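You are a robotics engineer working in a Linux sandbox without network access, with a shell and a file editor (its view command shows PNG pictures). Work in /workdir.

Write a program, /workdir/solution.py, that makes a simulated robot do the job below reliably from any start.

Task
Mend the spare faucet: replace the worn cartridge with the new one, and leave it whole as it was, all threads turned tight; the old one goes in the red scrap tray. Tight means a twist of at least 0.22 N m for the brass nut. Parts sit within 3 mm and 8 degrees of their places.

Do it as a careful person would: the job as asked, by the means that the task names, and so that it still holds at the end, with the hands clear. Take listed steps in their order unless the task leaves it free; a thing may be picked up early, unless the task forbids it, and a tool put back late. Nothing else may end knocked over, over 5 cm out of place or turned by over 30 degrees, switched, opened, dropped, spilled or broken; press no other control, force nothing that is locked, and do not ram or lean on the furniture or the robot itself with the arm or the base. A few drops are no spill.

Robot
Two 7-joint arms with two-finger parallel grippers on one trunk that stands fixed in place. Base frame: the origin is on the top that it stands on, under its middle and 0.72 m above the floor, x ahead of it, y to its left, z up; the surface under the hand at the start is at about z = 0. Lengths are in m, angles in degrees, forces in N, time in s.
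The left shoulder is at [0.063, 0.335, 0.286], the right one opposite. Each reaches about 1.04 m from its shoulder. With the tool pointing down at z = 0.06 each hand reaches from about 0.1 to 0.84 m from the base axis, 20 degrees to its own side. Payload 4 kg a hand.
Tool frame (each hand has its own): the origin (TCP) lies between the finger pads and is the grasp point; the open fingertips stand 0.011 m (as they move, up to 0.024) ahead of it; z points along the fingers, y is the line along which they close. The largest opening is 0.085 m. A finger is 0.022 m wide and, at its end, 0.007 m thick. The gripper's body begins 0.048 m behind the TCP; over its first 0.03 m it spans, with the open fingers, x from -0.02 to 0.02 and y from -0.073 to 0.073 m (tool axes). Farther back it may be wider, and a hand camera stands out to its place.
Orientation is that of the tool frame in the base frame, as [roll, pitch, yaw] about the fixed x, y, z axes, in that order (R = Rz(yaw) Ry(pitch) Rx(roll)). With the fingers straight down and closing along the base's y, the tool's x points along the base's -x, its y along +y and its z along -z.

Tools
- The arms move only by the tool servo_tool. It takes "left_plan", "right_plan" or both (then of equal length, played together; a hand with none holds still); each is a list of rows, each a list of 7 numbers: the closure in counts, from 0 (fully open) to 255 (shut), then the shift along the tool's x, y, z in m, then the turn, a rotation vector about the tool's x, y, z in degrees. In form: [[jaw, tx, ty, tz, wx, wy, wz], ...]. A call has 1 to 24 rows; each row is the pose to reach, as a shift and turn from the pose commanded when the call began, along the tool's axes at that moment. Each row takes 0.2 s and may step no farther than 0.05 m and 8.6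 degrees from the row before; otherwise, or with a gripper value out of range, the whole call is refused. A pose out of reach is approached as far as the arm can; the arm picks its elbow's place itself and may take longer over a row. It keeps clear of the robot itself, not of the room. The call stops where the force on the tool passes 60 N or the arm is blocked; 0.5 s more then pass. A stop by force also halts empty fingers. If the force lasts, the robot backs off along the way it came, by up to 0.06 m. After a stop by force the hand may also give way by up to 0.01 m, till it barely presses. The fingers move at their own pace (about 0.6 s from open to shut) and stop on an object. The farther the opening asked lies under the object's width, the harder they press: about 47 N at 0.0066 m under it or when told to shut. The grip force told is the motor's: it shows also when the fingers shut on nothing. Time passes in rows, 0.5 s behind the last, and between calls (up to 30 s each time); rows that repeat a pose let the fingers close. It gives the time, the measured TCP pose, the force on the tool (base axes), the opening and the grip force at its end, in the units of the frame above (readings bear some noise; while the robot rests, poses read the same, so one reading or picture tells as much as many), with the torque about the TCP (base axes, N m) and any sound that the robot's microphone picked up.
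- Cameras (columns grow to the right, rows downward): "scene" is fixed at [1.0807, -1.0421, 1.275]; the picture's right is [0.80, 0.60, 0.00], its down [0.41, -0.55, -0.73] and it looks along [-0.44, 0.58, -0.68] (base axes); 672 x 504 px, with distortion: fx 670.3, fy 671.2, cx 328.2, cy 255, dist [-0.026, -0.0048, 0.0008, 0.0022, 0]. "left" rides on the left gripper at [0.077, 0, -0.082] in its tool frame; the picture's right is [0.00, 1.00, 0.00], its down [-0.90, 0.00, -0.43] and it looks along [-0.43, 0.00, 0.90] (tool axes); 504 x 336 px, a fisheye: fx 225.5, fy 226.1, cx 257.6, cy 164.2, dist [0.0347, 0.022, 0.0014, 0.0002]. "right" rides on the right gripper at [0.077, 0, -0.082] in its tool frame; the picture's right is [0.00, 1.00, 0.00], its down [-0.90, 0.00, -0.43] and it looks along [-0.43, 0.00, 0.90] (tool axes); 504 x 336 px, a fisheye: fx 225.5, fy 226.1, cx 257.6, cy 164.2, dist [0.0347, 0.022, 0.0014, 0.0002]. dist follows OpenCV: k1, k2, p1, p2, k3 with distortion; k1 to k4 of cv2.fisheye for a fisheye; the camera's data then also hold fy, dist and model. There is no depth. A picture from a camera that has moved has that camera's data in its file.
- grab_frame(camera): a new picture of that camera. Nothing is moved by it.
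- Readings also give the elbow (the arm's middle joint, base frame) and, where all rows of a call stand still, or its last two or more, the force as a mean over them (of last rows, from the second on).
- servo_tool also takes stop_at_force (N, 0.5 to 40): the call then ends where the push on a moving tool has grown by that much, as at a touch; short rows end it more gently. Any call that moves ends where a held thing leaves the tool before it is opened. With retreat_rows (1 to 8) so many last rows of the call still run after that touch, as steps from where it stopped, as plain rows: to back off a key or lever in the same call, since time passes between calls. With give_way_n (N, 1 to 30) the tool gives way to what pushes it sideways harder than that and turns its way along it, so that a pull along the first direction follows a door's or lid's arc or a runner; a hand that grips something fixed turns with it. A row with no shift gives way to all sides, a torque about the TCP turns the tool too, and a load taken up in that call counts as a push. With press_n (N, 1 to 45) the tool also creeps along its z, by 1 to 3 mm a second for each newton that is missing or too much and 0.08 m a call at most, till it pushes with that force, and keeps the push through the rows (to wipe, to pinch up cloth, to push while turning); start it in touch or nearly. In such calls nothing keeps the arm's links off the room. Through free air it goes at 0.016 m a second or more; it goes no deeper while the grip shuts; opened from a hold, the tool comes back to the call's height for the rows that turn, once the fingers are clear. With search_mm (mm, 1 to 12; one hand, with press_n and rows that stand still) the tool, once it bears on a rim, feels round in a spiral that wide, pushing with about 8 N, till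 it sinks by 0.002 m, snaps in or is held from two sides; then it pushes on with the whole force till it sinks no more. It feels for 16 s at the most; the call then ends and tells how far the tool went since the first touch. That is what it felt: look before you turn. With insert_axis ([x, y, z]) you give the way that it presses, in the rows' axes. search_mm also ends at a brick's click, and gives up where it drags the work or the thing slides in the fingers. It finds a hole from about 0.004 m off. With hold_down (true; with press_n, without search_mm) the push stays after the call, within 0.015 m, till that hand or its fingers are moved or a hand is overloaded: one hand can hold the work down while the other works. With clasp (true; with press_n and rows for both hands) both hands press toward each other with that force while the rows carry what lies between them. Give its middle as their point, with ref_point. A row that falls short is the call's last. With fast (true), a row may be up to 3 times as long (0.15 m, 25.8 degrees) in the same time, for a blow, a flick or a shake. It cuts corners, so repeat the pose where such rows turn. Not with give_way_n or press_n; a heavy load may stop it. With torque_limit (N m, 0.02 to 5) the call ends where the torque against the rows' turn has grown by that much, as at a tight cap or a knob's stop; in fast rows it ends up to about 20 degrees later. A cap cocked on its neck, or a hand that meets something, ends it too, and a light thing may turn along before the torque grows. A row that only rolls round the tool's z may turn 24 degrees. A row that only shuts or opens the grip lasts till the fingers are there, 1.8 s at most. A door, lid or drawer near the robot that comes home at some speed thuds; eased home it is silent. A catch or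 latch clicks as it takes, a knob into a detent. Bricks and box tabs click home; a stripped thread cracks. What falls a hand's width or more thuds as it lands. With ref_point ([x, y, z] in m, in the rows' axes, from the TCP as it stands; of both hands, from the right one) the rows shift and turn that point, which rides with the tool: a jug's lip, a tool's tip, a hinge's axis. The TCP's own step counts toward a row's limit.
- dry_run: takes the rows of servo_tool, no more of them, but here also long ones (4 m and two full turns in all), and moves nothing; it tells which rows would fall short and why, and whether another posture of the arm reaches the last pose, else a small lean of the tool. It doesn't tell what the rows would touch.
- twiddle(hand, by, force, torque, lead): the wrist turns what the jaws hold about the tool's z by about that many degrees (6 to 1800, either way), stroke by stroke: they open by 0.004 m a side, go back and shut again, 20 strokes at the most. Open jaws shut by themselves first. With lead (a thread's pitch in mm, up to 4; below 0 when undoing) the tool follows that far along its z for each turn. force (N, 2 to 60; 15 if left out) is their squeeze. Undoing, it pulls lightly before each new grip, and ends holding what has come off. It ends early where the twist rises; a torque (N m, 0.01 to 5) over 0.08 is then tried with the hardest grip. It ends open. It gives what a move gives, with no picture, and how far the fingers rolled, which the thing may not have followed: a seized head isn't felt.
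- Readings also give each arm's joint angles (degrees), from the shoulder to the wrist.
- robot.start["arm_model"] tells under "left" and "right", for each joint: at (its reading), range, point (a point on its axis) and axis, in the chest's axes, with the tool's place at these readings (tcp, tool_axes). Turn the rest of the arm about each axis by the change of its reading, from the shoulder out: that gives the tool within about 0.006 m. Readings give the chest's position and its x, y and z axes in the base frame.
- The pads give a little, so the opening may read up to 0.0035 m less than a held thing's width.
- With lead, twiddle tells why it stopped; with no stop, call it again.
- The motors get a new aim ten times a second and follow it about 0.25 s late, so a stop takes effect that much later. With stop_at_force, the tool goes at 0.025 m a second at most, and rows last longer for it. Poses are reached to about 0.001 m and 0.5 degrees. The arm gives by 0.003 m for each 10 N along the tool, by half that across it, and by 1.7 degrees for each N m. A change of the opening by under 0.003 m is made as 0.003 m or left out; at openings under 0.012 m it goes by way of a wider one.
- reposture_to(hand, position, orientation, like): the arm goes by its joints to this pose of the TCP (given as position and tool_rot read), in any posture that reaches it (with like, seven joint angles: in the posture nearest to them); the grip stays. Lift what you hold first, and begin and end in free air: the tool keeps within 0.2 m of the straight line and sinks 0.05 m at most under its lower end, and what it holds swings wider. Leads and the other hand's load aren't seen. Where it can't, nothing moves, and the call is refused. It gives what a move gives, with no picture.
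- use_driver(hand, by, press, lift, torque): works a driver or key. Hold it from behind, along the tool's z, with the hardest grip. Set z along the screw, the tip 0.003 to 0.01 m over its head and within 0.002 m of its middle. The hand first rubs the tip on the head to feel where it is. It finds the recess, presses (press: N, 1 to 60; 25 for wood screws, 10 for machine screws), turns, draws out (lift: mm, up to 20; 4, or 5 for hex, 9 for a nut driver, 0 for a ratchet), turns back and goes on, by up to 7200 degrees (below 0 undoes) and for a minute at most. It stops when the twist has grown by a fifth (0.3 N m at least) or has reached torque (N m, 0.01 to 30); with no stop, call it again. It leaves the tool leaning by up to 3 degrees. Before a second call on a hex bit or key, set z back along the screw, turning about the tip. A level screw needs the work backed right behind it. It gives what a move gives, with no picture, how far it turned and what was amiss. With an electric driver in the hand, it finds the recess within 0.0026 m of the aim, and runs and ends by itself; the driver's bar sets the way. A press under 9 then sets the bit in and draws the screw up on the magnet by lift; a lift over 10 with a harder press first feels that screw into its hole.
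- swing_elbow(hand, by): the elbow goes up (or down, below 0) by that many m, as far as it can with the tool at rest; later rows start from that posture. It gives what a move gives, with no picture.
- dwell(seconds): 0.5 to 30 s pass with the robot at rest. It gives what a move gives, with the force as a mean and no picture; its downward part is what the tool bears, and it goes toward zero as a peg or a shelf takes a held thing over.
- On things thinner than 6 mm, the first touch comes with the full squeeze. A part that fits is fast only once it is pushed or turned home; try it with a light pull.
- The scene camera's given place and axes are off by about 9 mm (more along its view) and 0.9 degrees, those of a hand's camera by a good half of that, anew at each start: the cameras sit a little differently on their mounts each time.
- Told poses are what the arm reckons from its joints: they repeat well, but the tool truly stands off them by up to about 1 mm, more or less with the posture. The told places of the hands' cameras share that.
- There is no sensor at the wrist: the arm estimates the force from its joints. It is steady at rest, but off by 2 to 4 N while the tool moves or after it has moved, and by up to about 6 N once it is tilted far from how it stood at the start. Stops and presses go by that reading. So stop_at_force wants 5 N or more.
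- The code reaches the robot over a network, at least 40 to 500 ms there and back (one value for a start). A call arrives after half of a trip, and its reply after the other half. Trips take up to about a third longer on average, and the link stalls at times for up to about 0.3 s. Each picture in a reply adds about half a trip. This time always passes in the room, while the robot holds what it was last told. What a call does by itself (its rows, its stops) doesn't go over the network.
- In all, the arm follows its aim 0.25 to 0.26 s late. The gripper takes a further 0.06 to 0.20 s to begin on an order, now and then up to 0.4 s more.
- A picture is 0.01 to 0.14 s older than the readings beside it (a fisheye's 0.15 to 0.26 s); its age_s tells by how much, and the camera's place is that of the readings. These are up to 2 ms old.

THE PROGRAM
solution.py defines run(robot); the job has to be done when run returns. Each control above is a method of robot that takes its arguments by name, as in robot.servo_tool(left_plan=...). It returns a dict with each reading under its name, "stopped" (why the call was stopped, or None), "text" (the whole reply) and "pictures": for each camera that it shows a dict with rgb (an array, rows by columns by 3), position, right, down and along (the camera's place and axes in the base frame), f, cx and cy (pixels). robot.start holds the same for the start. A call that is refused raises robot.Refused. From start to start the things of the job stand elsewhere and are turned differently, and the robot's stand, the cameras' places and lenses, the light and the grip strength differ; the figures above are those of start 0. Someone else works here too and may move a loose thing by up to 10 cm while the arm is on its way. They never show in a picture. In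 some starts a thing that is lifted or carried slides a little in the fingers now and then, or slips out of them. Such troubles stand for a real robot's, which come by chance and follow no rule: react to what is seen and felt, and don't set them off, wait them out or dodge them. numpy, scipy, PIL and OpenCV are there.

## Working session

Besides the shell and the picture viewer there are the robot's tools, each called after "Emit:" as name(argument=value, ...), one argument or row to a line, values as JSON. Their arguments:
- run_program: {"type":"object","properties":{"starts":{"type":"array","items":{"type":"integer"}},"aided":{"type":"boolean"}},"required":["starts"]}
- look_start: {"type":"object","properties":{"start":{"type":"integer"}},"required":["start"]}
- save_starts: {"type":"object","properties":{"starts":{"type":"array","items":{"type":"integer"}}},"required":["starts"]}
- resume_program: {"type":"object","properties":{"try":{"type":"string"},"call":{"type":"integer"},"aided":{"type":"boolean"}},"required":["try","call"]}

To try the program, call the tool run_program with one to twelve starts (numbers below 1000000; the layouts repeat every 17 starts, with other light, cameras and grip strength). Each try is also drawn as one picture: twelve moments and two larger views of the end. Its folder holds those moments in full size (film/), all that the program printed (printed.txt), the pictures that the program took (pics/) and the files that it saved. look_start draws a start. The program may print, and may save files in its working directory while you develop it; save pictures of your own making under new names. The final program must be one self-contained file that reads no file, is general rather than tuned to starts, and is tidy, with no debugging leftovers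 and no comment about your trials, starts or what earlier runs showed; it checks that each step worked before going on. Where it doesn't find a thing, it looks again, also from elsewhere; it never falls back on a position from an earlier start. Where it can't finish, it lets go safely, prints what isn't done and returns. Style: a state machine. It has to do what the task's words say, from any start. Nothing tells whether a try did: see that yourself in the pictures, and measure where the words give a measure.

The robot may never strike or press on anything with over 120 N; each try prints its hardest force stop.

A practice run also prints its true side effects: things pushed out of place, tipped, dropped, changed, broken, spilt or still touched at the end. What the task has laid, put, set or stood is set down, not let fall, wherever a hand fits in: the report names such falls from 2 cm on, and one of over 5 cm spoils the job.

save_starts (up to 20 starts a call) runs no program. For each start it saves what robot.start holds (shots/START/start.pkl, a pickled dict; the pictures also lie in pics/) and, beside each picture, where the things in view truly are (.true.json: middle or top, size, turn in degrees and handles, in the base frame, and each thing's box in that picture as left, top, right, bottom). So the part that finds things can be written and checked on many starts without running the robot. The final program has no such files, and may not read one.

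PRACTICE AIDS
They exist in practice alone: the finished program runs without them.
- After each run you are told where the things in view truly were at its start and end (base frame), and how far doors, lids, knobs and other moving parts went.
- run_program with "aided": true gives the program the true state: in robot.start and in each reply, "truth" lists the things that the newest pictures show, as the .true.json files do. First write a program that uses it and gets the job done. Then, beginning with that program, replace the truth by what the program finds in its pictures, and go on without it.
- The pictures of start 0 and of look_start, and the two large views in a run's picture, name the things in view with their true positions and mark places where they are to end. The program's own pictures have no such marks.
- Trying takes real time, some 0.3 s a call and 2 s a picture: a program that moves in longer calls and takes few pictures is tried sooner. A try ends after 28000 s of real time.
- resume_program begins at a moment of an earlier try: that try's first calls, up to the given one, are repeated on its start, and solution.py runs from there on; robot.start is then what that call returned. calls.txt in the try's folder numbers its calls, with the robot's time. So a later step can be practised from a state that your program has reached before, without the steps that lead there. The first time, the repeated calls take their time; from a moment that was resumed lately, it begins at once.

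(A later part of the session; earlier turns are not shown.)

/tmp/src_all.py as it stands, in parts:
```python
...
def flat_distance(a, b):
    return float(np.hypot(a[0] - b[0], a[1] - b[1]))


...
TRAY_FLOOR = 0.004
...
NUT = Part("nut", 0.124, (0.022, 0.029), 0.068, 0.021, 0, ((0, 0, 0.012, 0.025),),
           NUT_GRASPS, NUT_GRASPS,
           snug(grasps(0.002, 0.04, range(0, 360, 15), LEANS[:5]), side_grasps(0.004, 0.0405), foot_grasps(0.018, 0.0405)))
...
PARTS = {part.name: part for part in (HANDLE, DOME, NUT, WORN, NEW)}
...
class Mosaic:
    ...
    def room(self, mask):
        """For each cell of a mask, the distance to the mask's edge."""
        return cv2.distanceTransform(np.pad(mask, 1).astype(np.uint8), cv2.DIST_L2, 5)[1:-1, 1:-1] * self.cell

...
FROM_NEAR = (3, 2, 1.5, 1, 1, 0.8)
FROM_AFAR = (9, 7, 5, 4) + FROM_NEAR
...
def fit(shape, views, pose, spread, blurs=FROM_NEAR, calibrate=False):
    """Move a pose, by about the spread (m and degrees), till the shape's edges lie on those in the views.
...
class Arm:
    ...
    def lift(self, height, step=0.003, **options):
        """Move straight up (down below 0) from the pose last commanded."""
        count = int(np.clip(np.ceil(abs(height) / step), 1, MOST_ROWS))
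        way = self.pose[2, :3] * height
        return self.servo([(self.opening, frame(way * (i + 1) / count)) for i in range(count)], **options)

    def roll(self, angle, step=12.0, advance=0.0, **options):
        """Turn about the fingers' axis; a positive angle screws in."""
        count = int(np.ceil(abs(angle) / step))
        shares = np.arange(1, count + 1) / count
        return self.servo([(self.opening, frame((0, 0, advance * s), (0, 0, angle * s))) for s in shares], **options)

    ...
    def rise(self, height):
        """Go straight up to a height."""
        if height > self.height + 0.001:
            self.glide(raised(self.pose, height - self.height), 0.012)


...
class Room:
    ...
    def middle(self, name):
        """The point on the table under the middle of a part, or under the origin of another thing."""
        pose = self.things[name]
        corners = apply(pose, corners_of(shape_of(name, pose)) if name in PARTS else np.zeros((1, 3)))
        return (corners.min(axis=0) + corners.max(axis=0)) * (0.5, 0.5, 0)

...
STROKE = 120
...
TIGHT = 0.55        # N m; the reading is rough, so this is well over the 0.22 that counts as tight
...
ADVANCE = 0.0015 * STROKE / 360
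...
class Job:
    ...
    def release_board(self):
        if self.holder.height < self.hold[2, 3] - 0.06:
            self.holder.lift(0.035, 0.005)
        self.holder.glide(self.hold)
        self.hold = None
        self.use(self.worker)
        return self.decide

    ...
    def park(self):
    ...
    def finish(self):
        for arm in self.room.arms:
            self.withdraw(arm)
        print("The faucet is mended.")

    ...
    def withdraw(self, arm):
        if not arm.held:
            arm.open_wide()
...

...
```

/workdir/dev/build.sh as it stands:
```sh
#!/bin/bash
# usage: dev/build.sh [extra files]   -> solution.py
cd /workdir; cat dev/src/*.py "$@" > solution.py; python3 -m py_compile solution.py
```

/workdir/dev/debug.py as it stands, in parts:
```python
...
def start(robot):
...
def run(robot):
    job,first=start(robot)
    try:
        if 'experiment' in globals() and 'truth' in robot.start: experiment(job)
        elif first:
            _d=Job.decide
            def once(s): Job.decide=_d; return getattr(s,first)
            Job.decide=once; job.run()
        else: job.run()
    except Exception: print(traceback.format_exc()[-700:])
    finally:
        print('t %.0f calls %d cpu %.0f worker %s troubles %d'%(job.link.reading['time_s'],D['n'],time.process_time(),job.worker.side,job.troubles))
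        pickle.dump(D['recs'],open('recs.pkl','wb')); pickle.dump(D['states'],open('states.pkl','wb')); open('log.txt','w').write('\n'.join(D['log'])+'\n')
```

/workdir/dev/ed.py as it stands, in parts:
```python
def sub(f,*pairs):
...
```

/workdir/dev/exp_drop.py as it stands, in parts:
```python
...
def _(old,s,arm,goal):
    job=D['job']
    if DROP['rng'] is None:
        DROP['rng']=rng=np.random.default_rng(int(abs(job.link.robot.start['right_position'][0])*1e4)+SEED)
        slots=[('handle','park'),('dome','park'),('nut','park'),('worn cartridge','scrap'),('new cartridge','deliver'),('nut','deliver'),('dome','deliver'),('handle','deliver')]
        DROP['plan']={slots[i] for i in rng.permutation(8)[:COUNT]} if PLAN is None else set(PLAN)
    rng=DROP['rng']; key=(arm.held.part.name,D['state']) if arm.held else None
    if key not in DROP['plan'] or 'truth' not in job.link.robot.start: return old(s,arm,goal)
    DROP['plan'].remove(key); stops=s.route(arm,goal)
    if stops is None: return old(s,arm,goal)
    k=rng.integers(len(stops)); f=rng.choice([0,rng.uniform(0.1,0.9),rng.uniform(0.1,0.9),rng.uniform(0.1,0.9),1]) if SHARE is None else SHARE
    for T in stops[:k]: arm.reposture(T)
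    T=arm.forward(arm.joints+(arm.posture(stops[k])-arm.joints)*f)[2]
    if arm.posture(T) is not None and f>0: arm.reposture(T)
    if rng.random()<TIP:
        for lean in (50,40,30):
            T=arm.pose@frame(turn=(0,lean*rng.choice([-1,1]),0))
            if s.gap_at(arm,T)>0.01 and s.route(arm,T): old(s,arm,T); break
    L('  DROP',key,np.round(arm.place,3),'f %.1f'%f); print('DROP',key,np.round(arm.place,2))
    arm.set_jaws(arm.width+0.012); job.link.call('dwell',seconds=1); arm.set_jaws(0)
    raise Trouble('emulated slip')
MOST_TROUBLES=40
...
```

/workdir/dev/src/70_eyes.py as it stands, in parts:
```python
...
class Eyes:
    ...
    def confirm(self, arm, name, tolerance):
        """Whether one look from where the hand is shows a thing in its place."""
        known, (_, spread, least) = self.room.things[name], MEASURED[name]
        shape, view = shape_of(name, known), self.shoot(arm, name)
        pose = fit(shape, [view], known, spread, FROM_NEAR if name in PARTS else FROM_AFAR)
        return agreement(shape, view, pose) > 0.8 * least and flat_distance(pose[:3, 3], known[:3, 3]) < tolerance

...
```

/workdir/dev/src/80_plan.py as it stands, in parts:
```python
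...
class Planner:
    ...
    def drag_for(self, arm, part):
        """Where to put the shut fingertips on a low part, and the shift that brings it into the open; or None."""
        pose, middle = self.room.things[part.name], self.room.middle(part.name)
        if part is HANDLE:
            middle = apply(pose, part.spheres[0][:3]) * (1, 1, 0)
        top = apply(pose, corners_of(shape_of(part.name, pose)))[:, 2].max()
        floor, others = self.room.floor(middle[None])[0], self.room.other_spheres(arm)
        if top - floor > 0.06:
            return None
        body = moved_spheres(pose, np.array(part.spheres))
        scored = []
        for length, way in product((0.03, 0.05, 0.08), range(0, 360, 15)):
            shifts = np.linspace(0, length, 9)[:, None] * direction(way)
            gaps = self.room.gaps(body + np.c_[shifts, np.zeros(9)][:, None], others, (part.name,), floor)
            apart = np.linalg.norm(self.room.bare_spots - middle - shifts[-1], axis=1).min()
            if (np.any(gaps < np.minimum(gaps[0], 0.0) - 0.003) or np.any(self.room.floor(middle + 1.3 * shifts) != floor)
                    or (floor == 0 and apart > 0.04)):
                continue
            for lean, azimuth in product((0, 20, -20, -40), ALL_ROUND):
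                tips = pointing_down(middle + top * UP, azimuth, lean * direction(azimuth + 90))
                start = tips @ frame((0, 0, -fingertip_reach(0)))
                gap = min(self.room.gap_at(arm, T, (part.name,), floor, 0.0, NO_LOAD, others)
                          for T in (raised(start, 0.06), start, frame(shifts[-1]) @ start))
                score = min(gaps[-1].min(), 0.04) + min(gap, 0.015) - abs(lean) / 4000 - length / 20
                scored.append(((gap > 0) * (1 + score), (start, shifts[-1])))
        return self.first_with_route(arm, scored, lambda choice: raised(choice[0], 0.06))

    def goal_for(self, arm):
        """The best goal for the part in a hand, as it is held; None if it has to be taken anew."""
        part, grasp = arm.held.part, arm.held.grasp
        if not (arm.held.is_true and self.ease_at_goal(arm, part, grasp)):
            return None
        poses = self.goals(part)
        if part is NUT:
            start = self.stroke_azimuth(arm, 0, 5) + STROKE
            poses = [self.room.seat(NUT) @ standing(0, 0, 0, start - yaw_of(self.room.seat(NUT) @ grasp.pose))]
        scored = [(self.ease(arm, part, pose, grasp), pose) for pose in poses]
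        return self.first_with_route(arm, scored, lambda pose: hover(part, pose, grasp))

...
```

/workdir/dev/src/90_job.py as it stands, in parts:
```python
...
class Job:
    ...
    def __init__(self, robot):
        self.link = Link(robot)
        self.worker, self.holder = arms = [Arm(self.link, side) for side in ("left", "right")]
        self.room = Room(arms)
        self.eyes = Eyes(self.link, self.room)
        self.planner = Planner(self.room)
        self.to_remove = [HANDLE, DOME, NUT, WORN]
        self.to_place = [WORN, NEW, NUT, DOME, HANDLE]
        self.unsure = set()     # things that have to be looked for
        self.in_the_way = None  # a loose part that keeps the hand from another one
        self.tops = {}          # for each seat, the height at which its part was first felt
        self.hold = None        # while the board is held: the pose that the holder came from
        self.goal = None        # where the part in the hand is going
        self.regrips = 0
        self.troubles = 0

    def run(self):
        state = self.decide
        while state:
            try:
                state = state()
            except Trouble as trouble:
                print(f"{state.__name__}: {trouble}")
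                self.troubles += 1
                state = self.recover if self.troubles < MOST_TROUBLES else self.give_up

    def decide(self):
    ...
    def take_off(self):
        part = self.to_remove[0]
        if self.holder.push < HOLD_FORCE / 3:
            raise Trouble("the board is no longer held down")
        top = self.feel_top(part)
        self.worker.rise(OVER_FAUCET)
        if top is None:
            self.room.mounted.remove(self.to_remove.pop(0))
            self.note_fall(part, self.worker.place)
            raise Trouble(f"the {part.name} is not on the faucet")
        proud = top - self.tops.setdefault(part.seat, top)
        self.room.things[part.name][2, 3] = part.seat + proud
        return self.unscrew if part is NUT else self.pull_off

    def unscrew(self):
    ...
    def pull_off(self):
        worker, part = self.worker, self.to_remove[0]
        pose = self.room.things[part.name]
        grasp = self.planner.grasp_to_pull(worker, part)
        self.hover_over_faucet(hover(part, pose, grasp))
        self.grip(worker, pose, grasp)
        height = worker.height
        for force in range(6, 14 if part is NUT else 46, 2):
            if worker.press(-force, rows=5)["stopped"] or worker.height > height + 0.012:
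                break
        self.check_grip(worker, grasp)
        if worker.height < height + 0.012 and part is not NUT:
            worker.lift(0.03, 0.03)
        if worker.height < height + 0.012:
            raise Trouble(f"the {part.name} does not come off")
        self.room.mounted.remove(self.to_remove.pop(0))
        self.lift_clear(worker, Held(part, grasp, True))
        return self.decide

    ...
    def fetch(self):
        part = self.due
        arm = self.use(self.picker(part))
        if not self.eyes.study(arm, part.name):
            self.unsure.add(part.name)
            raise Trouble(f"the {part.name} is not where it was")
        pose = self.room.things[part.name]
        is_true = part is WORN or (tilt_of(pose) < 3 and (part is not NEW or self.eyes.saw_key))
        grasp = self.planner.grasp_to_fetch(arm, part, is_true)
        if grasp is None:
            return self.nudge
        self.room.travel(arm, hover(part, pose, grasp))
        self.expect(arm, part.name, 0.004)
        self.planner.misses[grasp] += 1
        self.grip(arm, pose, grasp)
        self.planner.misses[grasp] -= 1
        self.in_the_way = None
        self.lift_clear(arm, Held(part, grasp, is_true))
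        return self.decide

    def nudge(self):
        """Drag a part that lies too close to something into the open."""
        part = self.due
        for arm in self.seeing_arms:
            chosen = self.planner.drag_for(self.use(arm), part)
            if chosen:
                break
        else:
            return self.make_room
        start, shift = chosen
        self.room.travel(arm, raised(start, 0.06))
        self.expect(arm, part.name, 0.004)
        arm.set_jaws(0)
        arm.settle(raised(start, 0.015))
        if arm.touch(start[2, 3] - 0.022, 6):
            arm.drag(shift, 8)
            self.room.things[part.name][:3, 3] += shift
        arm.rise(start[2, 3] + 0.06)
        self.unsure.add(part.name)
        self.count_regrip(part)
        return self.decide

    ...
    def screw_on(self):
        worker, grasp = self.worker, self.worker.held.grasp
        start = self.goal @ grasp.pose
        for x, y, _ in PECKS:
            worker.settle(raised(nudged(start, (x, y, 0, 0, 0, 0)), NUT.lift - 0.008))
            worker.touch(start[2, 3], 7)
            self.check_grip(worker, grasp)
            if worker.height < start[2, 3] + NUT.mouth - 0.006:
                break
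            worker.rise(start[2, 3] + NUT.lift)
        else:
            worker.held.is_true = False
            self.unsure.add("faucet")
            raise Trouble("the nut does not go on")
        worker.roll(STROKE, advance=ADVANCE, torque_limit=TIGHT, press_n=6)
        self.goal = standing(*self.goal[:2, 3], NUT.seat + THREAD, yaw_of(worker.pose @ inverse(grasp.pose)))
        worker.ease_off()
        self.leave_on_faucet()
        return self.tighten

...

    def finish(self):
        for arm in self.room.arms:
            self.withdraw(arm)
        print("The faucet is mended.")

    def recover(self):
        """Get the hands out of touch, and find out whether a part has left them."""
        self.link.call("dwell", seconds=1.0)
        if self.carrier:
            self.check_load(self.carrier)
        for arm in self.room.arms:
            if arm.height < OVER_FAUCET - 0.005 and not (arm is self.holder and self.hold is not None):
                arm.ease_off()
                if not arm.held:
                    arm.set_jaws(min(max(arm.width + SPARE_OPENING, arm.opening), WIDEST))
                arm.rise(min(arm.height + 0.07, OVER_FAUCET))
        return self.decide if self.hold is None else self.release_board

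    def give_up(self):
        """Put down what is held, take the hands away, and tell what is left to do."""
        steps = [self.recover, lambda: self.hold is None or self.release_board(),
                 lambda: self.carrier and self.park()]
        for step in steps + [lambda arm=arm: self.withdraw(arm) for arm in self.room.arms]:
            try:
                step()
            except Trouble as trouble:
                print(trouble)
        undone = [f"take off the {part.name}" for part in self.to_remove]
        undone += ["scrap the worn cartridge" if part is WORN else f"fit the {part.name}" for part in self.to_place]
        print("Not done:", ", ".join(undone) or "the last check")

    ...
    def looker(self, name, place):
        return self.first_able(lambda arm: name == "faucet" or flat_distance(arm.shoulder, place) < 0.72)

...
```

```bash
cd /workdir; ls runs | tail -30; cat dev/lg.sh; cat dev/ed.py; cat dev/src/20_things.py | sed -n 1,207p
```

```text
041_start177
041_start179
042_start172
043_start172
044_start172
045_start172
045_start180
045_start181
045_start182
045_start183
045_start184
046_start185
046_start186
046_start187
046_start188
046_start189
046_start190
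046_start191
046_start192
047_start172
047_start184
047_start193
047_start194
047_start195
047_start196
048_start197
048_start198
048_start199
048_start200
049_start197
#!/bin/bash
# usage: lg.sh run-prefix [pattern]
for d in /workdir/runs/$1*; do echo "== $(basename $d)"; grep -E "${2:-   top |sits_|locate|TROUBLE|False|REFUSED|thud|calibrate}" $d/log.txt | cut -c1-${3:-150}; done
def sub(f,*pairs):
    p='/workdir/dev/src/'+f if not f.startswith('/') else f
    import glob
    if not f.startswith('/'): p,=glob.glob(p+'*')
    s=open(p).read()
    for a,b in zip(pairs[::2],pairs[1::2]):
        if isinstance(a,tuple):
            i=s.index(a[0]); j=s.index(a[1],i+1) if a[1] else len(s); s=s[:i]+b+s[j:]
        else:
            assert s.count(a)==1,(s.count(a),a); s=s.replace(a,b)
    open(p,'w').write(s)


# ---------------------------------------------------------------- the things
# Each has its origin under its middle (faucet and handle: under the column's axis).
# Spout, lever and the leaflet's face point along -y; the cartridge's key points along +x.

BOARD_TOP = 0.034
TRAY_FLOOR = 0.004
LEAFLET_SHEET = frame((0, -0.0965, 0), (60, 0, 0))


def block(centre, size, placed=np.eye(4)):
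    """An obstacle: a box as (pose, half sizes, rounding)."""
    return placed @ frame(centre), np.array(size) / 2, 0.0


def rod(start, end, radius):
    """An obstacle: a rod with round ends, in the same form as a block."""
    axis = np.subtract(end, start, dtype=float)
    T = frame(np.add(start, end) / 2)
    T[:3, :3] = Rotation.align_vectors([axis], [UP])[0].as_matrix()
    return T, np.array([0, 0, np.linalg.norm(axis) / 2]), radius


def walls(length, width, height):
    return [block((side * length / 2, 0, height / 2), (0.004, width, height)) for side in (1, -1)] + \
           [block((0, side * width / 2, height / 2), (length, 0.004, height)) for side in (1, -1)]


BULK = {
    "faucet": [block((0, -0.04, BOARD_TOP / 2), (0.16, 0.2, BOARD_TOP)), rod((0, 0, 0.03), (0, 0, 0.11), 0.027),
               rod((0, 0, 0.072), (0, -0.117, 0.092), 0.014)],
    "handle": [block((0, 0, 0.015), (0.04, 0.04, 0.03)), block((0, -0.05, 0.028), (0.02, 0.085, 0.014))],
    "dome": [block((0, 0, 0.011), (0.046, 0.046, 0.022))],
    "nut": [block((0, 0, 0.011), (0.038, 0.038, 0.022))],
    "new cartridge": [rod((0, 0, 0.018), (0, 0, 0.064), 0.018)],
    "worn cartridge": [rod((0, 0, 0.018), (0, 0, 0.064), 0.018)],
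    "white tray": walls(0.098, 0.098, 0.012),
    "red tray": walls(0.148, 0.118, 0.035),
    "leaflet": [block((0, 0.153, -0.004), (0.43, 0.31, 0.016), LEAFLET_SHEET), block((0, 0.04, 0.06), (0.42, 0.12, 0.12)),
                rod((-0.2, 0.057, 0.262), (0.2, 0.057, 0.262), 0.024)],
}

# Surfaces above the table that a part can lie on: middle, half sizes, height.
SHELVES = {"faucet": ((0, -0.04), (0.08, 0.1), BOARD_TOP), "red tray": ((0, 0), (0.075, 0.06), TRAY_FLOOR),
           "white tray": ((0, 0), (0.05, 0.05), TRAY_FLOOR)}


def lies_within(pose, shelf, places):
    return np.all(np.abs(apply(inverse(pose), places)[..., :2] - shelf[0]) < shelf[1], axis=-1)


def cartridge(colour, shows):
    """Barrel, neck, stem and key."""
    return [Solid(turned((0.017, 0.003), (0.017, 0.0378)), colour),
            Solid(turned((0.0122, 0.0378), (0.0122, 0.0585)), shows=shows),
            Solid(cuboid((-0.0048, 0.0048), (-0.0048, 0.0048), (0.0585, 0.0828)), shows=shows),
            Solid(cuboid((0.016, 0.019), (-0.003, 0.003), (0.0035, 0.0335)), shows=shows)]


# Upright chrome mirrors the table, so such walls hide what is behind them but show no edges.
HUB_WALL = Solid(turned((0.021, 0), (0.021, 0.023)), shows=0)
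LEVER = Solid(np.r_[cuboid((-0.009, 0.009), (-0.018,), (0.0215, 0.0265)), cuboid((-0.009, 0.009), (-0.09,), (0.029, 0.034))])
SHAPES = {
    "faucet": [Solid(cuboid((-0.08, 0.08), (-0.14, 0.06), (0, BOARD_TOP)), "wood", 0.006),
               Solid(turned((0.0305, BOARD_TOP), (0.0305, 0.039))),
               Solid(turned((0.0255, BOARD_TOP), (0.0255, 0.132)), shows=0),
               Solid(apply(frame((0, 0, 0.0715), (80, 0, 0)), turned((0.0115, 0), (0.0115, 0.1275), count=16)))],
    "handle": [HUB_WALL, Rim(0.0188, 0.0275), LEVER],
    "dome": [Solid(turned((0.025, 0), (0.025, 0.013)), shows=0),
             Solid(turned((0.0232, 0.019), (0.015, 0.0235))), Rim(0.0115, 0.0235)],
    "nut": [Solid(turned((0.02, 0), (0.02, 0.01)), "brass"),
            Solid(np.r_[circle(0.0207, 0.01, 6, 30), circle(0.0207, 0.0228, 6, 30)], "brass"),
            Rim(0.0207, 0.0228, 6, 30), Rim(0.013, 0.0228), Rim(0.02, 0), Rim(0.013, 0)],
    "new cartridge": cartridge("blue", 0.3),
    "worn cartridge": cartridge(None, 1.0),
    "red tray": [Solid(cuboid((-0.075, 0.075), (-0.06, 0.06), (0, 0.035)), "red", 0.006)],
}


def corners_of(shape):
    return np.concatenate([solid.corners for solid in shape])


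class Attitude:
    """A way in which a part can come to rest: how it looks then, and its poses on a level spot at the origin."""

    def __init__(self, shape, turn, yaws):
        self.shape = shape
        corners = apply(turn, corners_of(shape))
        middle = (corners.min(axis=0) + corners.max(axis=0)) / 2
        self.poses = [standing(0, 0, 0, yaw) @ frame((*-middle[:2], -corners[:, 2].min())) @ turn for yaw in yaws]


def lying_handle(side):
    """Of a handle with its x side up (1) or down (-1), only the faces on top show."""
    band = np.array([side * 0.021 * direction(a) + z * UP for a in range(-60, 61, 12) for z in (0, 0.026)])
    edge = np.c_[side * (0.008 + LEVER.corners[:, 0] / 9), LEVER.corners[:, 1:]]
    return Attitude([Solid(band), Solid(edge), HUB_WALL], LYING @ standing(0, 0, 0, 90 - side * 97.5), ANY_YAW)


UPRIGHT, UPTURNED, LYING = frame(), frame(turn=(180, 0, 0)), frame(turn=(0, -90, 0))
ANY_YAW, SIXTH_TURN = range(0, 360, 10), range(0, 60, 15)
ROUND_STEM = turned((0.0056, 0.0585), (0.0056, 0.0828), count=12)
ATTITUDES = {
    "handle": [Attitude(SHAPES["handle"], UPRIGHT, ANY_YAW),
               Attitude([HUB_WALL, Rim(0.021, 0), Rim(0.0075, 0, 4, 45), LEVER], frame(turn=(184, 0, 0)), ANY_YAW),
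               lying_handle(1), lying_handle(-1)],
    "dome": [Attitude(SHAPES["dome"], UPRIGHT, (0,)), Attitude([Rim(0.025, 0), Rim(0.0115, 0.022)], UPTURNED, (0,)),
             Attitude([Solid(turned((0.025, 0), (0.025, 0.013), (0.015, 0.023)))], LYING, ANY_YAW)],
    "nut": [Attitude(SHAPES["nut"], turn, yaws)
            for turn, yaws in ((UPRIGHT, SIXTH_TURN), (UPTURNED, SIXTH_TURN), (frame(turn=(0, -97, 0)), ANY_YAW))],
}
ATTITUDES.update({name: [Attitude(SHAPES[name], UPRIGHT, range(0, 360, 30)),
                         Attitude(SHAPES[name][:2] + [Solid(ROUND_STEM, shows=SHAPES[name][2].shows)], LYING, ANY_YAW)]
                  for name in ("worn cartridge", "new cartridge")})


def shape_of(name, pose):
    if name not in ATTITUDES:
        return SHAPES[name]
    return max(ATTITUDES[name], key=lambda attitude: attitude.poses[0][2, :3] @ pose[2, :3]).shape


@dataclass(frozen=True, eq=False)
class Grasp:
    pose: np.ndarray    # of the tool, in the part's frame
    width: float        # between the jaws
    lean: float         # of the hand, toward the camera's side
    spare: float = SPARE_OPENING

    @property
    def opening(self):
        return self.width + self.spare

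    @property
    def is_from_top(self):
        return self.pose[2, 2] < -0.65


ALL_ROUND = range(0, 360, 30)
LEANS = (0, 10, -10, 20, -20, -32, 32, -45)


def grasps(tip, width, azimuths=ALL_ROUND, leans=LEANS, axes=UPRIGHT):
    """Grasps from above in these axes, with the pads on the z axis and the fingertips at this height."""
    result = []
    for lean, azimuth in product(leans, azimuths):
        middle = tip + HALF_PAD * np.abs(direction(lean)).sum()
        pad = pointing_down((0, 0, middle), azimuth, lean * direction(azimuth + 90))
        result.append(Grasp(axes @ pad @ frame((0, 0, HALF_PAD - fingertip_reach(width))), width, lean))
    return result


def side_grasps(height, width):
    """Grasps for a round part that lies on its side, at this height on its axis."""
    return grasps(-0.012, width, (0, 180), LEANS, raised(inverse(LYING), height))


def foot_grasps(depth, width, azimuths=ALL_ROUND):
    """Grasps for an upturned part that reach this far past its foot."""
    return grasps(-depth, width, azimuths, LEANS[:5], UPTURNED)


def snug(*lists):
    """The same grasps with the jaws opened less, for where there is little room."""
    return [replace(grasp, spare=0.012) for each in lists for grasp in each]


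@dataclass(frozen=True, eq=False)
class Part:
    """A part of the faucet."""
    name: str
    seat: float         # height of its foot when it is home
    top: tuple          # where its top is felt: height above its foot, and the jaws' opening
    lift: float         # from its seat to where it is clear of the faucet
    mouth: float        # from its seat to where it gets stuck if it is off the mark
    pull: float         # the force that it may take to pull it off
    spheres: tuple      # cover it while it is carried
    grasps: list        # to take it off or move it
    guides: list        # to put it in
    rescues: list       # to pick it up when it has fallen over or lies in a tight spot


HUB_GRASPS = (grasps(0.002, 0.042, (75, 90, 105, -75, -90, -105)) + grasps(0.002, 0.042, (60, 120), (0, 20, 32))
              + grasps(0.002, 0.042, (-60, -120), (0, -20, -32, -45)))
LEVER_GRASPS = [grasp for y, side in product((-0.05, -0.07), (90, -90)) for grasp in grasps(
    -0.008, 0.008, (90, 270), LEANS[:5], frame((0, y, 0.022 - 0.105 * y), (-6, 0, 0)) @ frame(turn=(0, side, 0)))]
HANDLE = Part("handle", 0.156, (0.028, 0.0), 0.042, 0.014, 30,
              ((0, 0, 0.01, 0.026), (0, -0.035, 0.022, 0.016), (0, -0.06, 0.024, 0.016), (0, -0.083, 0.026, 0.016)),
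              HUB_GRASPS, HUB_GRASPS, LEVER_GRASPS + snug(HUB_GRASPS, foot_grasps(0.016, 0.042, (-25, 0, 25, 155, 180, 205))))
DOME_GRASPS = grasps(0.002, 0.05)
DOME = Part("dome", 0.132, (0.022, 0.026), 0.06, 0.014, 22, ((0, 0, 0.012, 0.028),),
            DOME_GRASPS, DOME_GRASPS, snug(DOME_GRASPS, side_grasps(0.004, 0.05), foot_grasps(0.018, 0.05)))
NUT_GRASPS = grasps(0.0055, 0.0405, range(30, 360, 60))
NUT = Part("nut", 0.124, (0.022, 0.029), 0.068, 0.021, 0, ((0, 0, 0.012, 0.025),),
           NUT_GRASPS, NUT_GRASPS,
           snug(grasps(0.002, 0.04, range(0, 360, 15), LEANS[:5]), side_grasps(0.004, 0.0405), foot_grasps(0.018, 0.0405)))
NUT_FLATS, = grasps(0.0125, 0.0356, (0,), (0,))
NECK_GRASPS = grasps(0.046, 0.024)
STEM_GRASPS = grasps(0.0625, 0.01, range(0, 360, 90), LEANS[:7])
BARREL_GRASPS = snug(side_grasps(0.016, 0.035))
CARTRIDGE = (0.088, (0.082, 0.0), 0.064, 0.029, 22,
             ((0, 0, 0.01, 0.022), (0, 0, 0.035, 0.02), (0, 0, 0.07, 0.012)), NECK_GRASPS)
WORN = Part("worn cartridge", *CARTRIDGE, NECK_GRASPS + BARREL_GRASPS, BARREL_GRASPS)
NEW = Part("new cartridge", *CARTRIDGE, STEM_GRASPS, BARREL_GRASPS)
PARTS = {part.name: part for part in (HANDLE, DOME, NUT, WORN, NEW)}
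```

```bash
cd /workdir; d=$(ls -d runs/*start198 | tail -1); echo $d; ls $d; grep -n "DROP\|TROUBLE" $d/log.txt | cut -c1-200
```

```text
runs/048_start198
calls.txt
film.png
log.txt
printed.txt
solution.py
states.pkl
61: 185.1   DROP ('handle', 'park') [ 0.567 -0.094  0.224] f 0.0
64: 189.3   TROUBLE emulated slip
94: 245.3   TROUBLE the handle is not on the faucet
154: 419.4   TROUBLE the handle is not where it was
262: 730.6   DROP ('dome', 'park') [ 0.571 -0.095  0.214] f 0.0
265: 735.1   TROUBLE emulated slip
427: 998.5   DROP ('nut', 'park') [ 0.54 -0.3   0.17] f 1.0
430:1002.7   TROUBLE emulated slip
498:1142.7   DROP ('worn cartridge', 'scrap') [ 0.33  -0.041  0.169] f 1.0
501:1146.9   TROUBLE emulated slip
565:1354.4   TROUBLE the right arm was stopped: stopped in row 7 (right hand): the held thing left the tool; the commanded pose is now the measured one
635:1567.7   DROP ('new cartridge', 'deliver') [ 0.436 -0.156  0.194] f 0.4
638:1571.9   TROUBLE emulated slip
736:2052.9   TROUBLE no grasp brings the new cartridge to its place
823:2257.7   DROP ('nut', 'deliver') [ 0.572 -0.095  0.218] f 1.0
826:2262.1   TROUBLE emulated slip
878:2346.2   TROUBLE the right arm was stopped: stopped in row 3 (right hand): the torque grew by the amount asked; the commanded pose is now the measured one
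940:2454.3   TROUBLE the right arm was stopped: stopped in row 3 (right hand): the torque grew by the amount asked; the commanded pose is now the measured one
997:2553.3   TROUBLE the right arm was stopped: stopped in row 3 (right hand): the torque grew by the amount asked; the commanded pose is now the measured one
1051:2649.3   TROUBLE the right arm was stopped: stopped in row 6 (right hand): the held thing left the tool; the commanded pose is now the measured one
```

```bash
cd /workdir; sed -n 815,882p runs/048_start198/log.txt | cut -c1-190
```

```text
2245.7      #835 servo r  [0.5391, -0.3033, 0.0668] az 45.9 F [1.0, -3.0, -1.0] Mz 0.0 w 0.0648  
2249.1      #836 servo r {'stop_at_force': 10} [0.5399, -0.3032, 0.0275] az 45.9 F [1.0, -2.0, -1.0] Mz 0.09 w 0.0648  
2250.4      #837 servo r  [0.5401, -0.3032, 0.0265] az 45.9 F [1.0, -2.0, -0.0] Mz 0.06 w 0.0648  
2251.8      #838 servo r  [0.5397, -0.3032, 0.0264] az 45.9 F [2.0, -2.0, -2.0] Mz 0.05 w 0.0408  
2254.2      #839 servo r  [0.5396, -0.3032, 0.0969] az 45.9 F [2.0, -2.0, -2.0] Mz -0.02 w 0.0408  
2254.2 DELIVER n 839 cpu 150
2255.8      #840 repos r  [0.5392, -0.3029, 0.1704] az 45.9 F [3.0, -3.0, -2.0] Mz 0.1 w 0.0408  
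2257.7      #841 repos r  [0.5721, -0.0953, 0.2181] az 85.0 F [1.0, -3.0, -1.0] Mz -0.14 w 0.0408  
2257.7   DROP ('nut', 'deliver') [ 0.572 -0.095  0.218] f 1.0
2259.1      #842 servo r  [0.5721, -0.0957, 0.2183] az 84.9 F [2.0, -3.0, -1.0] Mz -0.14 w 0.0525  
2262.1      #844 servo r  [0.5721, -0.0957, 0.2183] az 84.9 F [2.0, -3.0, -1.0] Mz -0.15 w 0.0  
2262.1   TROUBLE emulated slip
2262.1 RECOVER n 844 cpu 150
2264.7      #846 servo r  [0.5721, -0.0957, 0.2183] az 84.9 F [1.0, -3.0, -1.0] Mz -0.15 w 0.0  
2266.7      #847 servo r  [0.5721, -0.0957, 0.2182] az 84.9 F [2.0, -3.0, -1.0] Mz -0.15 w 0.0645  
2268.1      #848 servo r  [0.5726, -0.0958, 0.2259] az 84.9 F [1.0, -2.0, -3.0] Mz -0.13 w 0.0645  
2268.1 HOLD_BOARD n 848 cpu 150
2269.3      #849 servo r  [0.5726, -0.0958, 0.2258] az 84.9 F [2.0, -2.0, -3.0] Mz -0.15 w 0.0852  
2272.9      #850 repos r  [0.5722, -0.0958, 0.2253] az 29.9 F [2.0, -2.0, -2.0] Mz 0.02 w 0.0852  
2272.9   confirm faucet True err[-0.6 0.2 0.0|-0.1] ag 0.83 rec 184
2277.9      #852 repos l  [0.4343, 0.2058, 0.3126] az -169.2 F [1.0, -1.0, 1.0] Mz -0.18 w 0.0852  
2281.0      #853 repos l  [0.4628, -0.1176, 0.1703] az -168.8 F [1.0, -1.0, 2.0] Mz 0.06 w 0.0852  
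2282.0      #854 repos l  [0.4631, -0.1172, 0.1325] az -168.9 F [-0.0, -1.0, 2.0] Mz -0.1 w 0.0852  
2282.0   confirm faucet True err[-0.6 0.2 0.0|-0.1] ag 0.83 rec 185
2284.2      #856 servo l  [0.5346, -0.103, 0.0784] az -169.2 F [1.0, -2.0, 1.0] Mz 0.01 w 0.0852  
2285.6      #857 servo l  [0.5341, -0.1042, 0.0581] az -169.3 F [2.0, -2.0, 2.0] Mz -0.01 w 0.0852  
2287.5      #858 servo l {'stop_at_force': 8} [0.5337, -0.1039, 0.049] az -169.2 F [2.0, -1.0, 3.0] Mz -0.18 w 0.0852  STOP in row 6 (left hand): the force on the tool changed by as much as 
2290.1      #859 servo l {'press_n': 31} [0.5343, -0.1046, 0.0491] az -169.1 F [-8.0, 6.0, 31.0] Mz -0.04 w 0.0855  
2292.7      #860 servo l {'press_n': 31} [0.5343, -0.1046, 0.0491] az -169.1 F [-3.0, 1.0, 31.0] Mz -0.08 w 0.0855  
2295.3      #861 servo l {'press_n': 31} [0.5342, -0.1046, 0.0491] az -169.1 F [-1.0, 1.0, 32.0] Mz -0.23 w 0.0855  
2295.3 TAKE_OFF n 861 cpu 150
2297.7      #862 repos r  [0.5723, -0.0956, 0.2253] az 0.3 F [2.0, -2.0, -1.0] Mz 0.14 w 0.0852  
2297.7   confirm faucet True err[-0.6 0.2 0.0|-0.1] ag 0.80 rec 186
2299.5      #864 servo r  [0.5721, -0.0956, 0.2257] az -0.1 F [3.0, -2.0, -2.0] Mz 0.13 w 0.0288  
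2300.9      #865 servo r  [0.572, -0.0959, 0.2248] az -0.1 F [3.0, -2.0, -1.0] Mz 0.17 w 0.0288  
2305.5      #866 servo r {'stop_at_force': 7} [0.5715, -0.0962, 0.1744] az -0.1 F [2.0, -2.0, -0.0] Mz 0.07 w 0.0288  STOP in row 20 (right hand): the force on the tool changed by as much as
2305.5   top nut 0.1744 was 0.1699
2307.7      #867 servo r  [0.5722, -0.0969, 0.2253] az -0.1 F [2.0, -2.0, -3.0] Mz -0.01 w 0.0288  
2307.7 UNSCREW n 867 cpu 150
2309.3      #868 servo r  [0.5725, -0.0962, 0.2247] az -0.1 F [2.0, -3.0, -0.0] Mz 0.1 w 0.0852  
2313.4      #869 repos r  [0.5723, -0.0958, 0.2264] az -65.1 F [2.0, -2.0, -2.0] Mz -0.03 w 0.0852  
2313.4   confirm faucet True err[-0.6 0.2 0.0|-0.1] ag 0.65 rec 187
2314.8      #871 servo r  [0.5722, -0.096, 0.2252] az -65.0 F [2.0, -2.0, -2.0] Mz -0.01 w 0.0525  
2316.6      #872 servo r  [0.5719, -0.0958, 0.2025] az -65.0 F [2.0, -2.0, -0.0] Mz -0.03 w 0.0525  
2320.0      #873 servo r {'stop_at_force': 10} [0.5717, -0.0957, 0.1627] az -65.0 F [2.0, -2.0, -1.0] Mz -0.05 w 0.0525  
2321.9      #874 servo r  [0.5727, -0.0949, 0.1632] az -65.9 F [3.0, -0.0, -0.0] Mz -0.39 w 0.0381  
2323.1      #875 servo r  [0.5723, -0.0958, 0.1632] az -65.4 F [3.0, -3.0, -0.0] Mz -0.14 w 0.0519  
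2325.1      #876 servo r  [0.5719, -0.0967, 0.1624] az -34.9 F [2.0, -2.0, -1.0] Mz 0.01 w 0.0519  
2326.5      #877 servo r  [0.5721, -0.0955, 0.1629] az -34.9 F [2.0, -2.0, -1.0] Mz 0.0 w 0.0519  
2327.9      #878 servo r  [0.5725, -0.0949, 0.1633] az -34.9 F [4.0, -0.0, -1.0] Mz -0.03 w 0.0405  
2329.1      #879 servo r  [0.5722, -0.096, 0.1625] az -34.9 F [3.0, -3.0, -1.0] Mz 0.03 w 0.0525  
2330.7      #880 servo r  [0.572, -0.0955, 0.1632] az -50.1 F [1.0, -3.0, -2.0] Mz 0.06 w 0.0525  
2332.1      #881 servo r  [0.5718, -0.0961, 0.1624] az -50.5 F [2.0, -2.0, -0.0] Mz 0.12 w 0.0525  
2333.5      #882 servo r  [0.5727, -0.0965, 0.1627] az -50.0 F [2.0, -2.0, -1.0] Mz 0.08 w 0.0525  
2334.9      #883 servo r  [0.5718, -0.0952, 0.163] az -50.0 F [2.0, -2.0, -0.0] Mz 0.1 w 0.0525  
2336.3      #884 servo r  [0.5726, -0.0947, 0.1628] az -50.0 F [3.0, -0.0, -1.0] Mz 0.0 w 0.0408  
2337.5      #885 servo r  [0.5719, -0.0958, 0.1628] az -50.0 F [2.0, -2.0, -1.0] Mz 0.05 w 0.0525  
2339.5      #886 servo r  [0.5719, -0.0951, 0.1624] az -80.1 F [2.0, -2.0, -1.0] Mz -0.05 w 0.0528  
2340.9      #887 servo r  [0.5726, -0.0971, 0.1632] az -80.1 F [2.0, -1.0, -1.0] Mz -0.01 w 0.0528  
2342.3      #888 servo r  [0.5715, -0.0957, 0.163] az -80.1 F [2.0, -3.0, -1.0] Mz 0.1 w 0.0528  
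2343.8      #889 servo r  [0.5725, -0.0958, 0.1624] az -80.1 F [2.0, -3.0, -0.0] Mz 0.09 w 0.0525  
2345.2      #890 servo r  [0.573, -0.0957, 0.1623] az -80.1 F [5.0, -1.0, -1.0] Mz 0.13 w 0.0357  
2346.2      #891 servo r {'torque_limit': 1.2} [0.575, -0.1006, 0.1621] az -69.9 F [4.0, -5.0, 0.0] Mz -0.67 w 0.0363  STOP in row 3 (right hand): the torque grew by the amount asked; the co
2346.2   TROUBLE the right arm was stopped: stopped in row 3 (right hand): the torque grew by the amount asked; the commanded pose is now the measured one
2346.2 RECOVER n 891 cpu 151
2349.7      #893 servo r  [0.5749, -0.1007, 0.1625] az -69.9 F [2.0, -1.0, -0.0] Mz -0.12 w 0.0603  
2352.1      #894 servo r  [0.5739, -0.0973, 0.2249] az -68.5 F [2.0, -2.0, -2.0] Mz -0.13 w 0.0603  
2352.1 RELEASE_BOARD n 894 cpu 151
```

```bash
cd /workdir; cp -r dev/src dev/src_v3; cat > /tmp/e.py <<'EOF'
import sys; sys.path.insert(0,'/workdir/dev')
from ed import sub
sub('90_',
'''        self.goal = None        # where the part in the hand is going
        self.regrips = 0
        self.troubles = 0
''','''        self.goal = None        # where the part in the hand is going
        self.is_threaded = True     # the nut, if it is on the faucet, is caught in its thread
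        self.regrips = 0
        self.troubles = []
''',
'''                self.troubles += 1
                state = self.recover if self.troubles < MOST_TROUBLES else self.give_up
''','''                self.troubles.append(str(trouble))
                state = self.recover if len(self.troubles) < MOST_TROUBLES else self.give_up
''',
'''        return self.unscrew if part is NUT else self.pull_off
''','''        return self.unscrew if part is NUT and self.is_threaded else self.pull_off
''',
'''        if worker.height < height + 0.012 and part is not NUT:
            worker.lift(0.03, 0.03)
''','''        if part is NUT:
            self.is_threaded = worker.height < height + 0.012
        elif worker.height < height + 0.012:
            worker.lift(0.03, 0.03)
''',
'''        worker.roll(STROKE, advance=ADVANCE, torque_limit=TIGHT, press_n=6)
''','''        self.is_threaded = True
        worker.roll(STROKE, advance=ADVANCE, torque_limit=TIGHT, press_n=6)
''',
'''        arm.rise(start[2, 3] + 0.06)
        self.unsure.add(part.name)
''','''        arm.rise(start[2, 3] + 0.06)
        self.doubt(part)
''',
'''        return self.decide if self.hold is None else self.release_board

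''','''        if self.hold is not None:
            self.release_board()
        return self.stand_back if self.troubles.count(self.troubles[-1]) > 1 else self.decide

    def stand_back(self):
        """After a trouble that has come up before, begin anew from the resting places."""
        for arm in self.room.arms:
            self.withdraw(arm)
        return self.decide

''',
'''        steps = [self.recover, lambda: self.hold is None or self.release_board(),
                 lambda: self.carrier and self.park()]
''','''        steps = [self.recover, lambda: self.carrier and self.park()]
''',
'''    def finish(self):
        for arm in self.room.arms:
            self.withdraw(arm)
''','''    def finish(self):
        self.stand_back()
''',
'''        """After a trouble that has come up before, begin anew from the resting places."""
''','''        """Take both arms to their resting places, from where other ways are open."""
''',
'''name == "faucet" or flat_distance(arm.shoulder, place) < 0.72)''','''name == "faucet" or 0.22 < flat_distance(arm.shoulder, place) < 0.72)''',
'''        self.unsure.add(part.name)
        if flat_distance(place, self.room.middle("red tray")) < 0.15:
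''','''        self.doubt(part)

    def doubt(self, part):
        """Have a part looked for, and the red tray too if the part may have pushed it."""
        self.unsure.add(part.name)
        if flat_distance(self.room.middle(part.name), self.room.middle("red tray")) < 0.15:
''')
sub('80_','''product((0.03, 0.05, 0.08), range(0, 360, 15))''','''product((0.025,) if floor == TRAY_FLOOR else (0.03, 0.05, 0.08), range(0, 360, 15))''')
sub('70_','''        pose = fit(shape, [view], known, spread, FROM_NEAR if name in PARTS else FROM_AFAR)
        return agreement''','''        pose = fit(shape, [view], known, np.multiply(spread, (1, 1, 0, 1, 1, 1)), FROM_NEAR if name in PARTS else FROM_AFAR)
        return agreement''')
sub('/workdir/dev/debug.py','job.worker.side,job.troubles))','job.worker.side,len(job.troubles)))')
sub('/workdir/dev/exp_drop.py','''    for T in stops[:k]''','''    if SHARE=='faucet': k,f=(len(stops)-1,1) if key[1]=='deliver' else (0,0)
    for T in stops[:k]''')
EOF
python /tmp/e.py; ls -la runs/048_start200 runs/046_start188 runs/046_start189; grep -n "confirm new" runs/048_start200/log.txt | cut -c1-150; cat runs/046_start18[89]/printed.txt runs/046_start190/printed.txt; cat dev/recs.py
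```

```text
runs/046_start188:
total 1672
drwxr-xr-x   2 agent agent    4096 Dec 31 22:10 .
drwxr-xr-x 123 agent agent    4096 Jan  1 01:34 ..
-rw-r--r--   1 agent agent   11356 Jan  1  1970 calls.txt
-rw-r--r--   1 agent agent 1579409 Jan  1  1970 film.png
-rw-r--r--   1 agent agent     107 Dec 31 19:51 printed.txt
-rw-r--r--   1 agent agent  105000 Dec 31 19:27 solution.py

runs/046_start189:
total 1696
drwxr-xr-x   2 agent agent    4096 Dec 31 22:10 .
drwxr-xr-x 123 agent agent    4096 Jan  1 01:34 ..
-rw-r--r--   1 agent agent   11340 Jan  1  1970 calls.txt
-rw-r--r--   1 agent agent 1605297 Jan  1  1970 film.png
-rw-r--r--   1 agent agent      67 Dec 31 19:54 printed.txt
-rw-r--r--   1 agent agent  105000 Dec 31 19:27 solution.py

runs/048_start200:
total 15060
drwxr-xr-x   2 agent agent     4096 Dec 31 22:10 .
drwxr-xr-x 123 agent agent     4096 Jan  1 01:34 ..
-rw-r--r--   1 agent agent    28667 Jan  1  1970 calls.txt
-rw-r--r--   1 agent agent  1573491 Jan  1  1970 film.png
-rw-r--r--   1 agent agent   104175 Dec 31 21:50 log.txt
-rw-r--r--   1 agent agent     1368 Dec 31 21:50 printed.txt
-rw-r--r--   1 agent agent   115419 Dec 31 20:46 solution.py
-rw-r--r--   1 agent agent 13576784 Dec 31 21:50 states.pkl
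462:1227.8   confirm new cartridge False err[-0.8 -0.4 0.4|-2.6] ag 0.56 rec 90
480:1298.7   confirm new cartridge False err[-1.0 -0.1 0.2|-4.3] ag 0.52 rec 99
498:1369.3   confirm new cartridge False err[-0.9 -0.3 0.5|-3.8] ag 0.57 rec 108
516:1440.0   confirm new cartridge True err[-1.0 -0.4 0.5|-4.5] ag 0.57 rec 117
615:1836.0   confirm new cartridge True err[0.2 -0.2 -0.1|-1.5] ag 0.76 rec 149
649:1928.1   confirm new cartridge True err[0.0 -0.2 -0.2|-2.7] ag 0.75 rec 157
689:2061.2   confirm new cartridge True err[0.0 41.7 28.7|-90.0] TILT90 ag 0.78 rec 167
725:2138.0   confirm new cartridge True err[-0.9 0.7 0.0|142.2] ag 0.53 rec 168
733:2167.0   confirm new cartridge True err[-0.3 0.4 0.1|-2.2] ag 0.60 rec 173
scrap: the red tray is not in its place
fetch: the new cartridge is not in its place
The faucet is mended.
fetch: the new cartridge is not in its place
The faucet is mended.
pull_off: the faucet is not in its place
The faucet is mended.
import sys; sys.path.insert(0,'/workdir/dev')
from tools import *
from lay import *
TRUE={'faucet':('spare faucet body',(0,0.04)),'handle':('chrome handle',(0,0.0355)),'dome':('chrome dome',(0,0)),'nut':('brass nut',(0,0)),
      'new cartridge':('new cartridge',(-0.001,0)),'worn cartridge':('worn cartridge',(-0.001,0)),'leaflet':('faucet leaflet',(0,0)),'red tray':('red scrap tray',(0,0))}
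def load(run): return pickle.load(open(glob.glob('/workdir/runs/%s*/recs.pkl'%run)[0],'rb'))
def true(r,name):
    k,off=TRUE[name]; t=r['truth'][k]
    return standing(*t['centre'][:2],t['foot_top_z'][0],t['yaw'])@frame((*off,0))
def view(r,mount=None):
    v=View(r['picture'],r['cast'] if r['cast'] is not None else commonest_tint(r['picture']['rgb'])); v.camera=v.told@(r['mount'] if mount is None else mount); v.hide([c.astype(float) for c in r['covers']]); v.rec=r
    if r['camera']!='scene':
        rd=r['reading']; s=r['camera']; v.tool=frame(rd[s+'_position']); v.tool[:3,:3]=Rotation.from_euler('xyz',rd[s+'_tool_rot'],degrees=True).as_matrix()
    return v
def world(R,k,mounted=()):
    r=R[k]; link=Link(FakeRobot({**layouts()[0][1],**r['reading']})); arms=[Arm(link,s) for s in('left','right')]; room=Room(arms); room.things=dict(r['things']); room.mounted=list(mounted)
    room.bare_spots,room.edge_distances=Mosaic([view(x) for x in R[:7]],*TABLE_AREA,0.01).free_spots(0.05)
    return link,arms,room
def diff(A,B):
    d=inverse(A)@B; return np.r_[d[:3,3]*1000,turn_of(d)]
def fmt(x): return ' '.join('%5.1f'%a for a in x)
def draw(shape,v,pose,half=None,size=500,centre=None,label='',marks=True):
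    t=Trace(shape,v,pose); P=t.pixels
    c=(P.min(0)+P.max(0))/2 if centre is None else v.project(apply(pose,centre)); half=half or (P.max(0)-P.min(0)).max()/2+8; sc=size/2/half
    M=np.float32([[sc,0,size/2-sc*c[0]],[0,sc,size/2-sc*c[1]]]); im=cv2.warpAffine(np.ascontiguousarray(v.picture['rgb']),M,(size,size),flags=cv2.INTER_CUBIC)
    m,w=t.misses(1.0)
    for p,ww in zip(P,w) if marks else ():
        q=M@np.r_[p,1]; cv2.circle(im,tuple((q*16).astype(int)),20,(int(255*(1-ww)),int(255*ww),255*(ww<0.5).item()),-1,cv2.LINE_AA,4)
    cv2.putText(im,label,(3,12),0,0.45,(255,255,0),1); return im
def strength(shape,v,pose):
    t=Trace(shape,v,pose)
    if not len(t.points): return 0
    return t.lengths@t.profiles(np.zeros(1))[1][:,0]/(t.lengths.sum()+10)
def tune(p,keys,score,steps=(0.001,0.0005,0.00025),rounds=1):
    p=dict(p); best=score(p)
    for st in steps:
        for _ in range(rounds):
            for k in keys:
                for sg in(1,-1):
                    while True:
                        q=dict(p); q[k]+=sg*st
                        try: s=score(q)
                        except Exception as e: break
                        if s<=best: break
                        p,best=q,s
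    print('%.3f'%best,{k:round(p[k],4) for k in keys}); return p
def errp(r,name,pose):
    k,off=TRUE[name]; t=r['truth'][k]; return t['centre'],t.get('tilt'),t['yaw']
```

```bash
cd /workdir; cat > /tmp/p.py <<'EOF'
SEED,COUNT,SHARE,TIP=1,8,'faucet',0
PLAN=[('nut','park'),('worn cartridge','scrap'),('new cartridge','deliver'),('nut','deliver'),('dome','deliver'),('handle','deliver')]
EOF
dev/build.sh dev/debug.py dev/exp_drop.py /tmp/p.py; python -c "import solution"
```

```text
(no output)
```

Emit:
run_program(
  starts=[189],
  aided=true,
)

```text
start 189: the program ran to its end; ended at 2325 s after 848 calls; force stops 0; side effects: none; picture: runs/050_start189/film.png
truly, at the start (base frame, m): spare faucet body middle [0.208, -0.156, 0.066], turned -86.0 degrees; new cartridge middle [0.171, 0.217, 0.045], turned -104.0 degrees; chrome dome middle [0.248, -0.153, 0.143], turned -86.0 degrees; chrome handle middle [0.212, -0.155, 0.173], turned -86.0 degrees; fct scrap top [0.136, 0.059, 0.004], turned -85.0 degrees; faucet leaflet middle [0.494, 0.084, 0.133], turned -105.0 degrees
truly, at the end (base frame, m): spare faucet body middle [0.208, -0.157, 0.066], turned -86.0 degrees; chrome dome middle [0.248, -0.154, 0.143], turned -86.0 degrees; chrome handle middle [0.213, -0.156, 0.173], turned -87.0 degrees; worn cartridge middle [0.151, 0.063, 0.045], turned 95.0 degrees; fct scrap top [0.136, 0.059, 0.004], turned -85.0 degrees
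DROP ('nut', 'park') [ 0.25 -0.15  0.22]
park: emulated slip
DROP ('worn cartridge', 'scrap') [ 0.25 -0.15  0.22]
scrap: emulated slip
DROP ('new cartridge', 'deliver') [ 0.25 -0.15  0.24]
deliver: emulated slip
DROP ('nut', 'deliver') [ 0.25 -0.15  0.22]
deliver: emulated slip
DROP ('dome', 'deliver') [ 0.25 -0.15  0.21]
deliver: emulated slip
DROP ('handle', 'deliver') [ 0.25 -0.16  0.22]
deliver: emulated slip
take_off: the handle is not on the faucet
The faucet is mended.
t 2325 calls 846 cpu 115 worker right troubles 7
```

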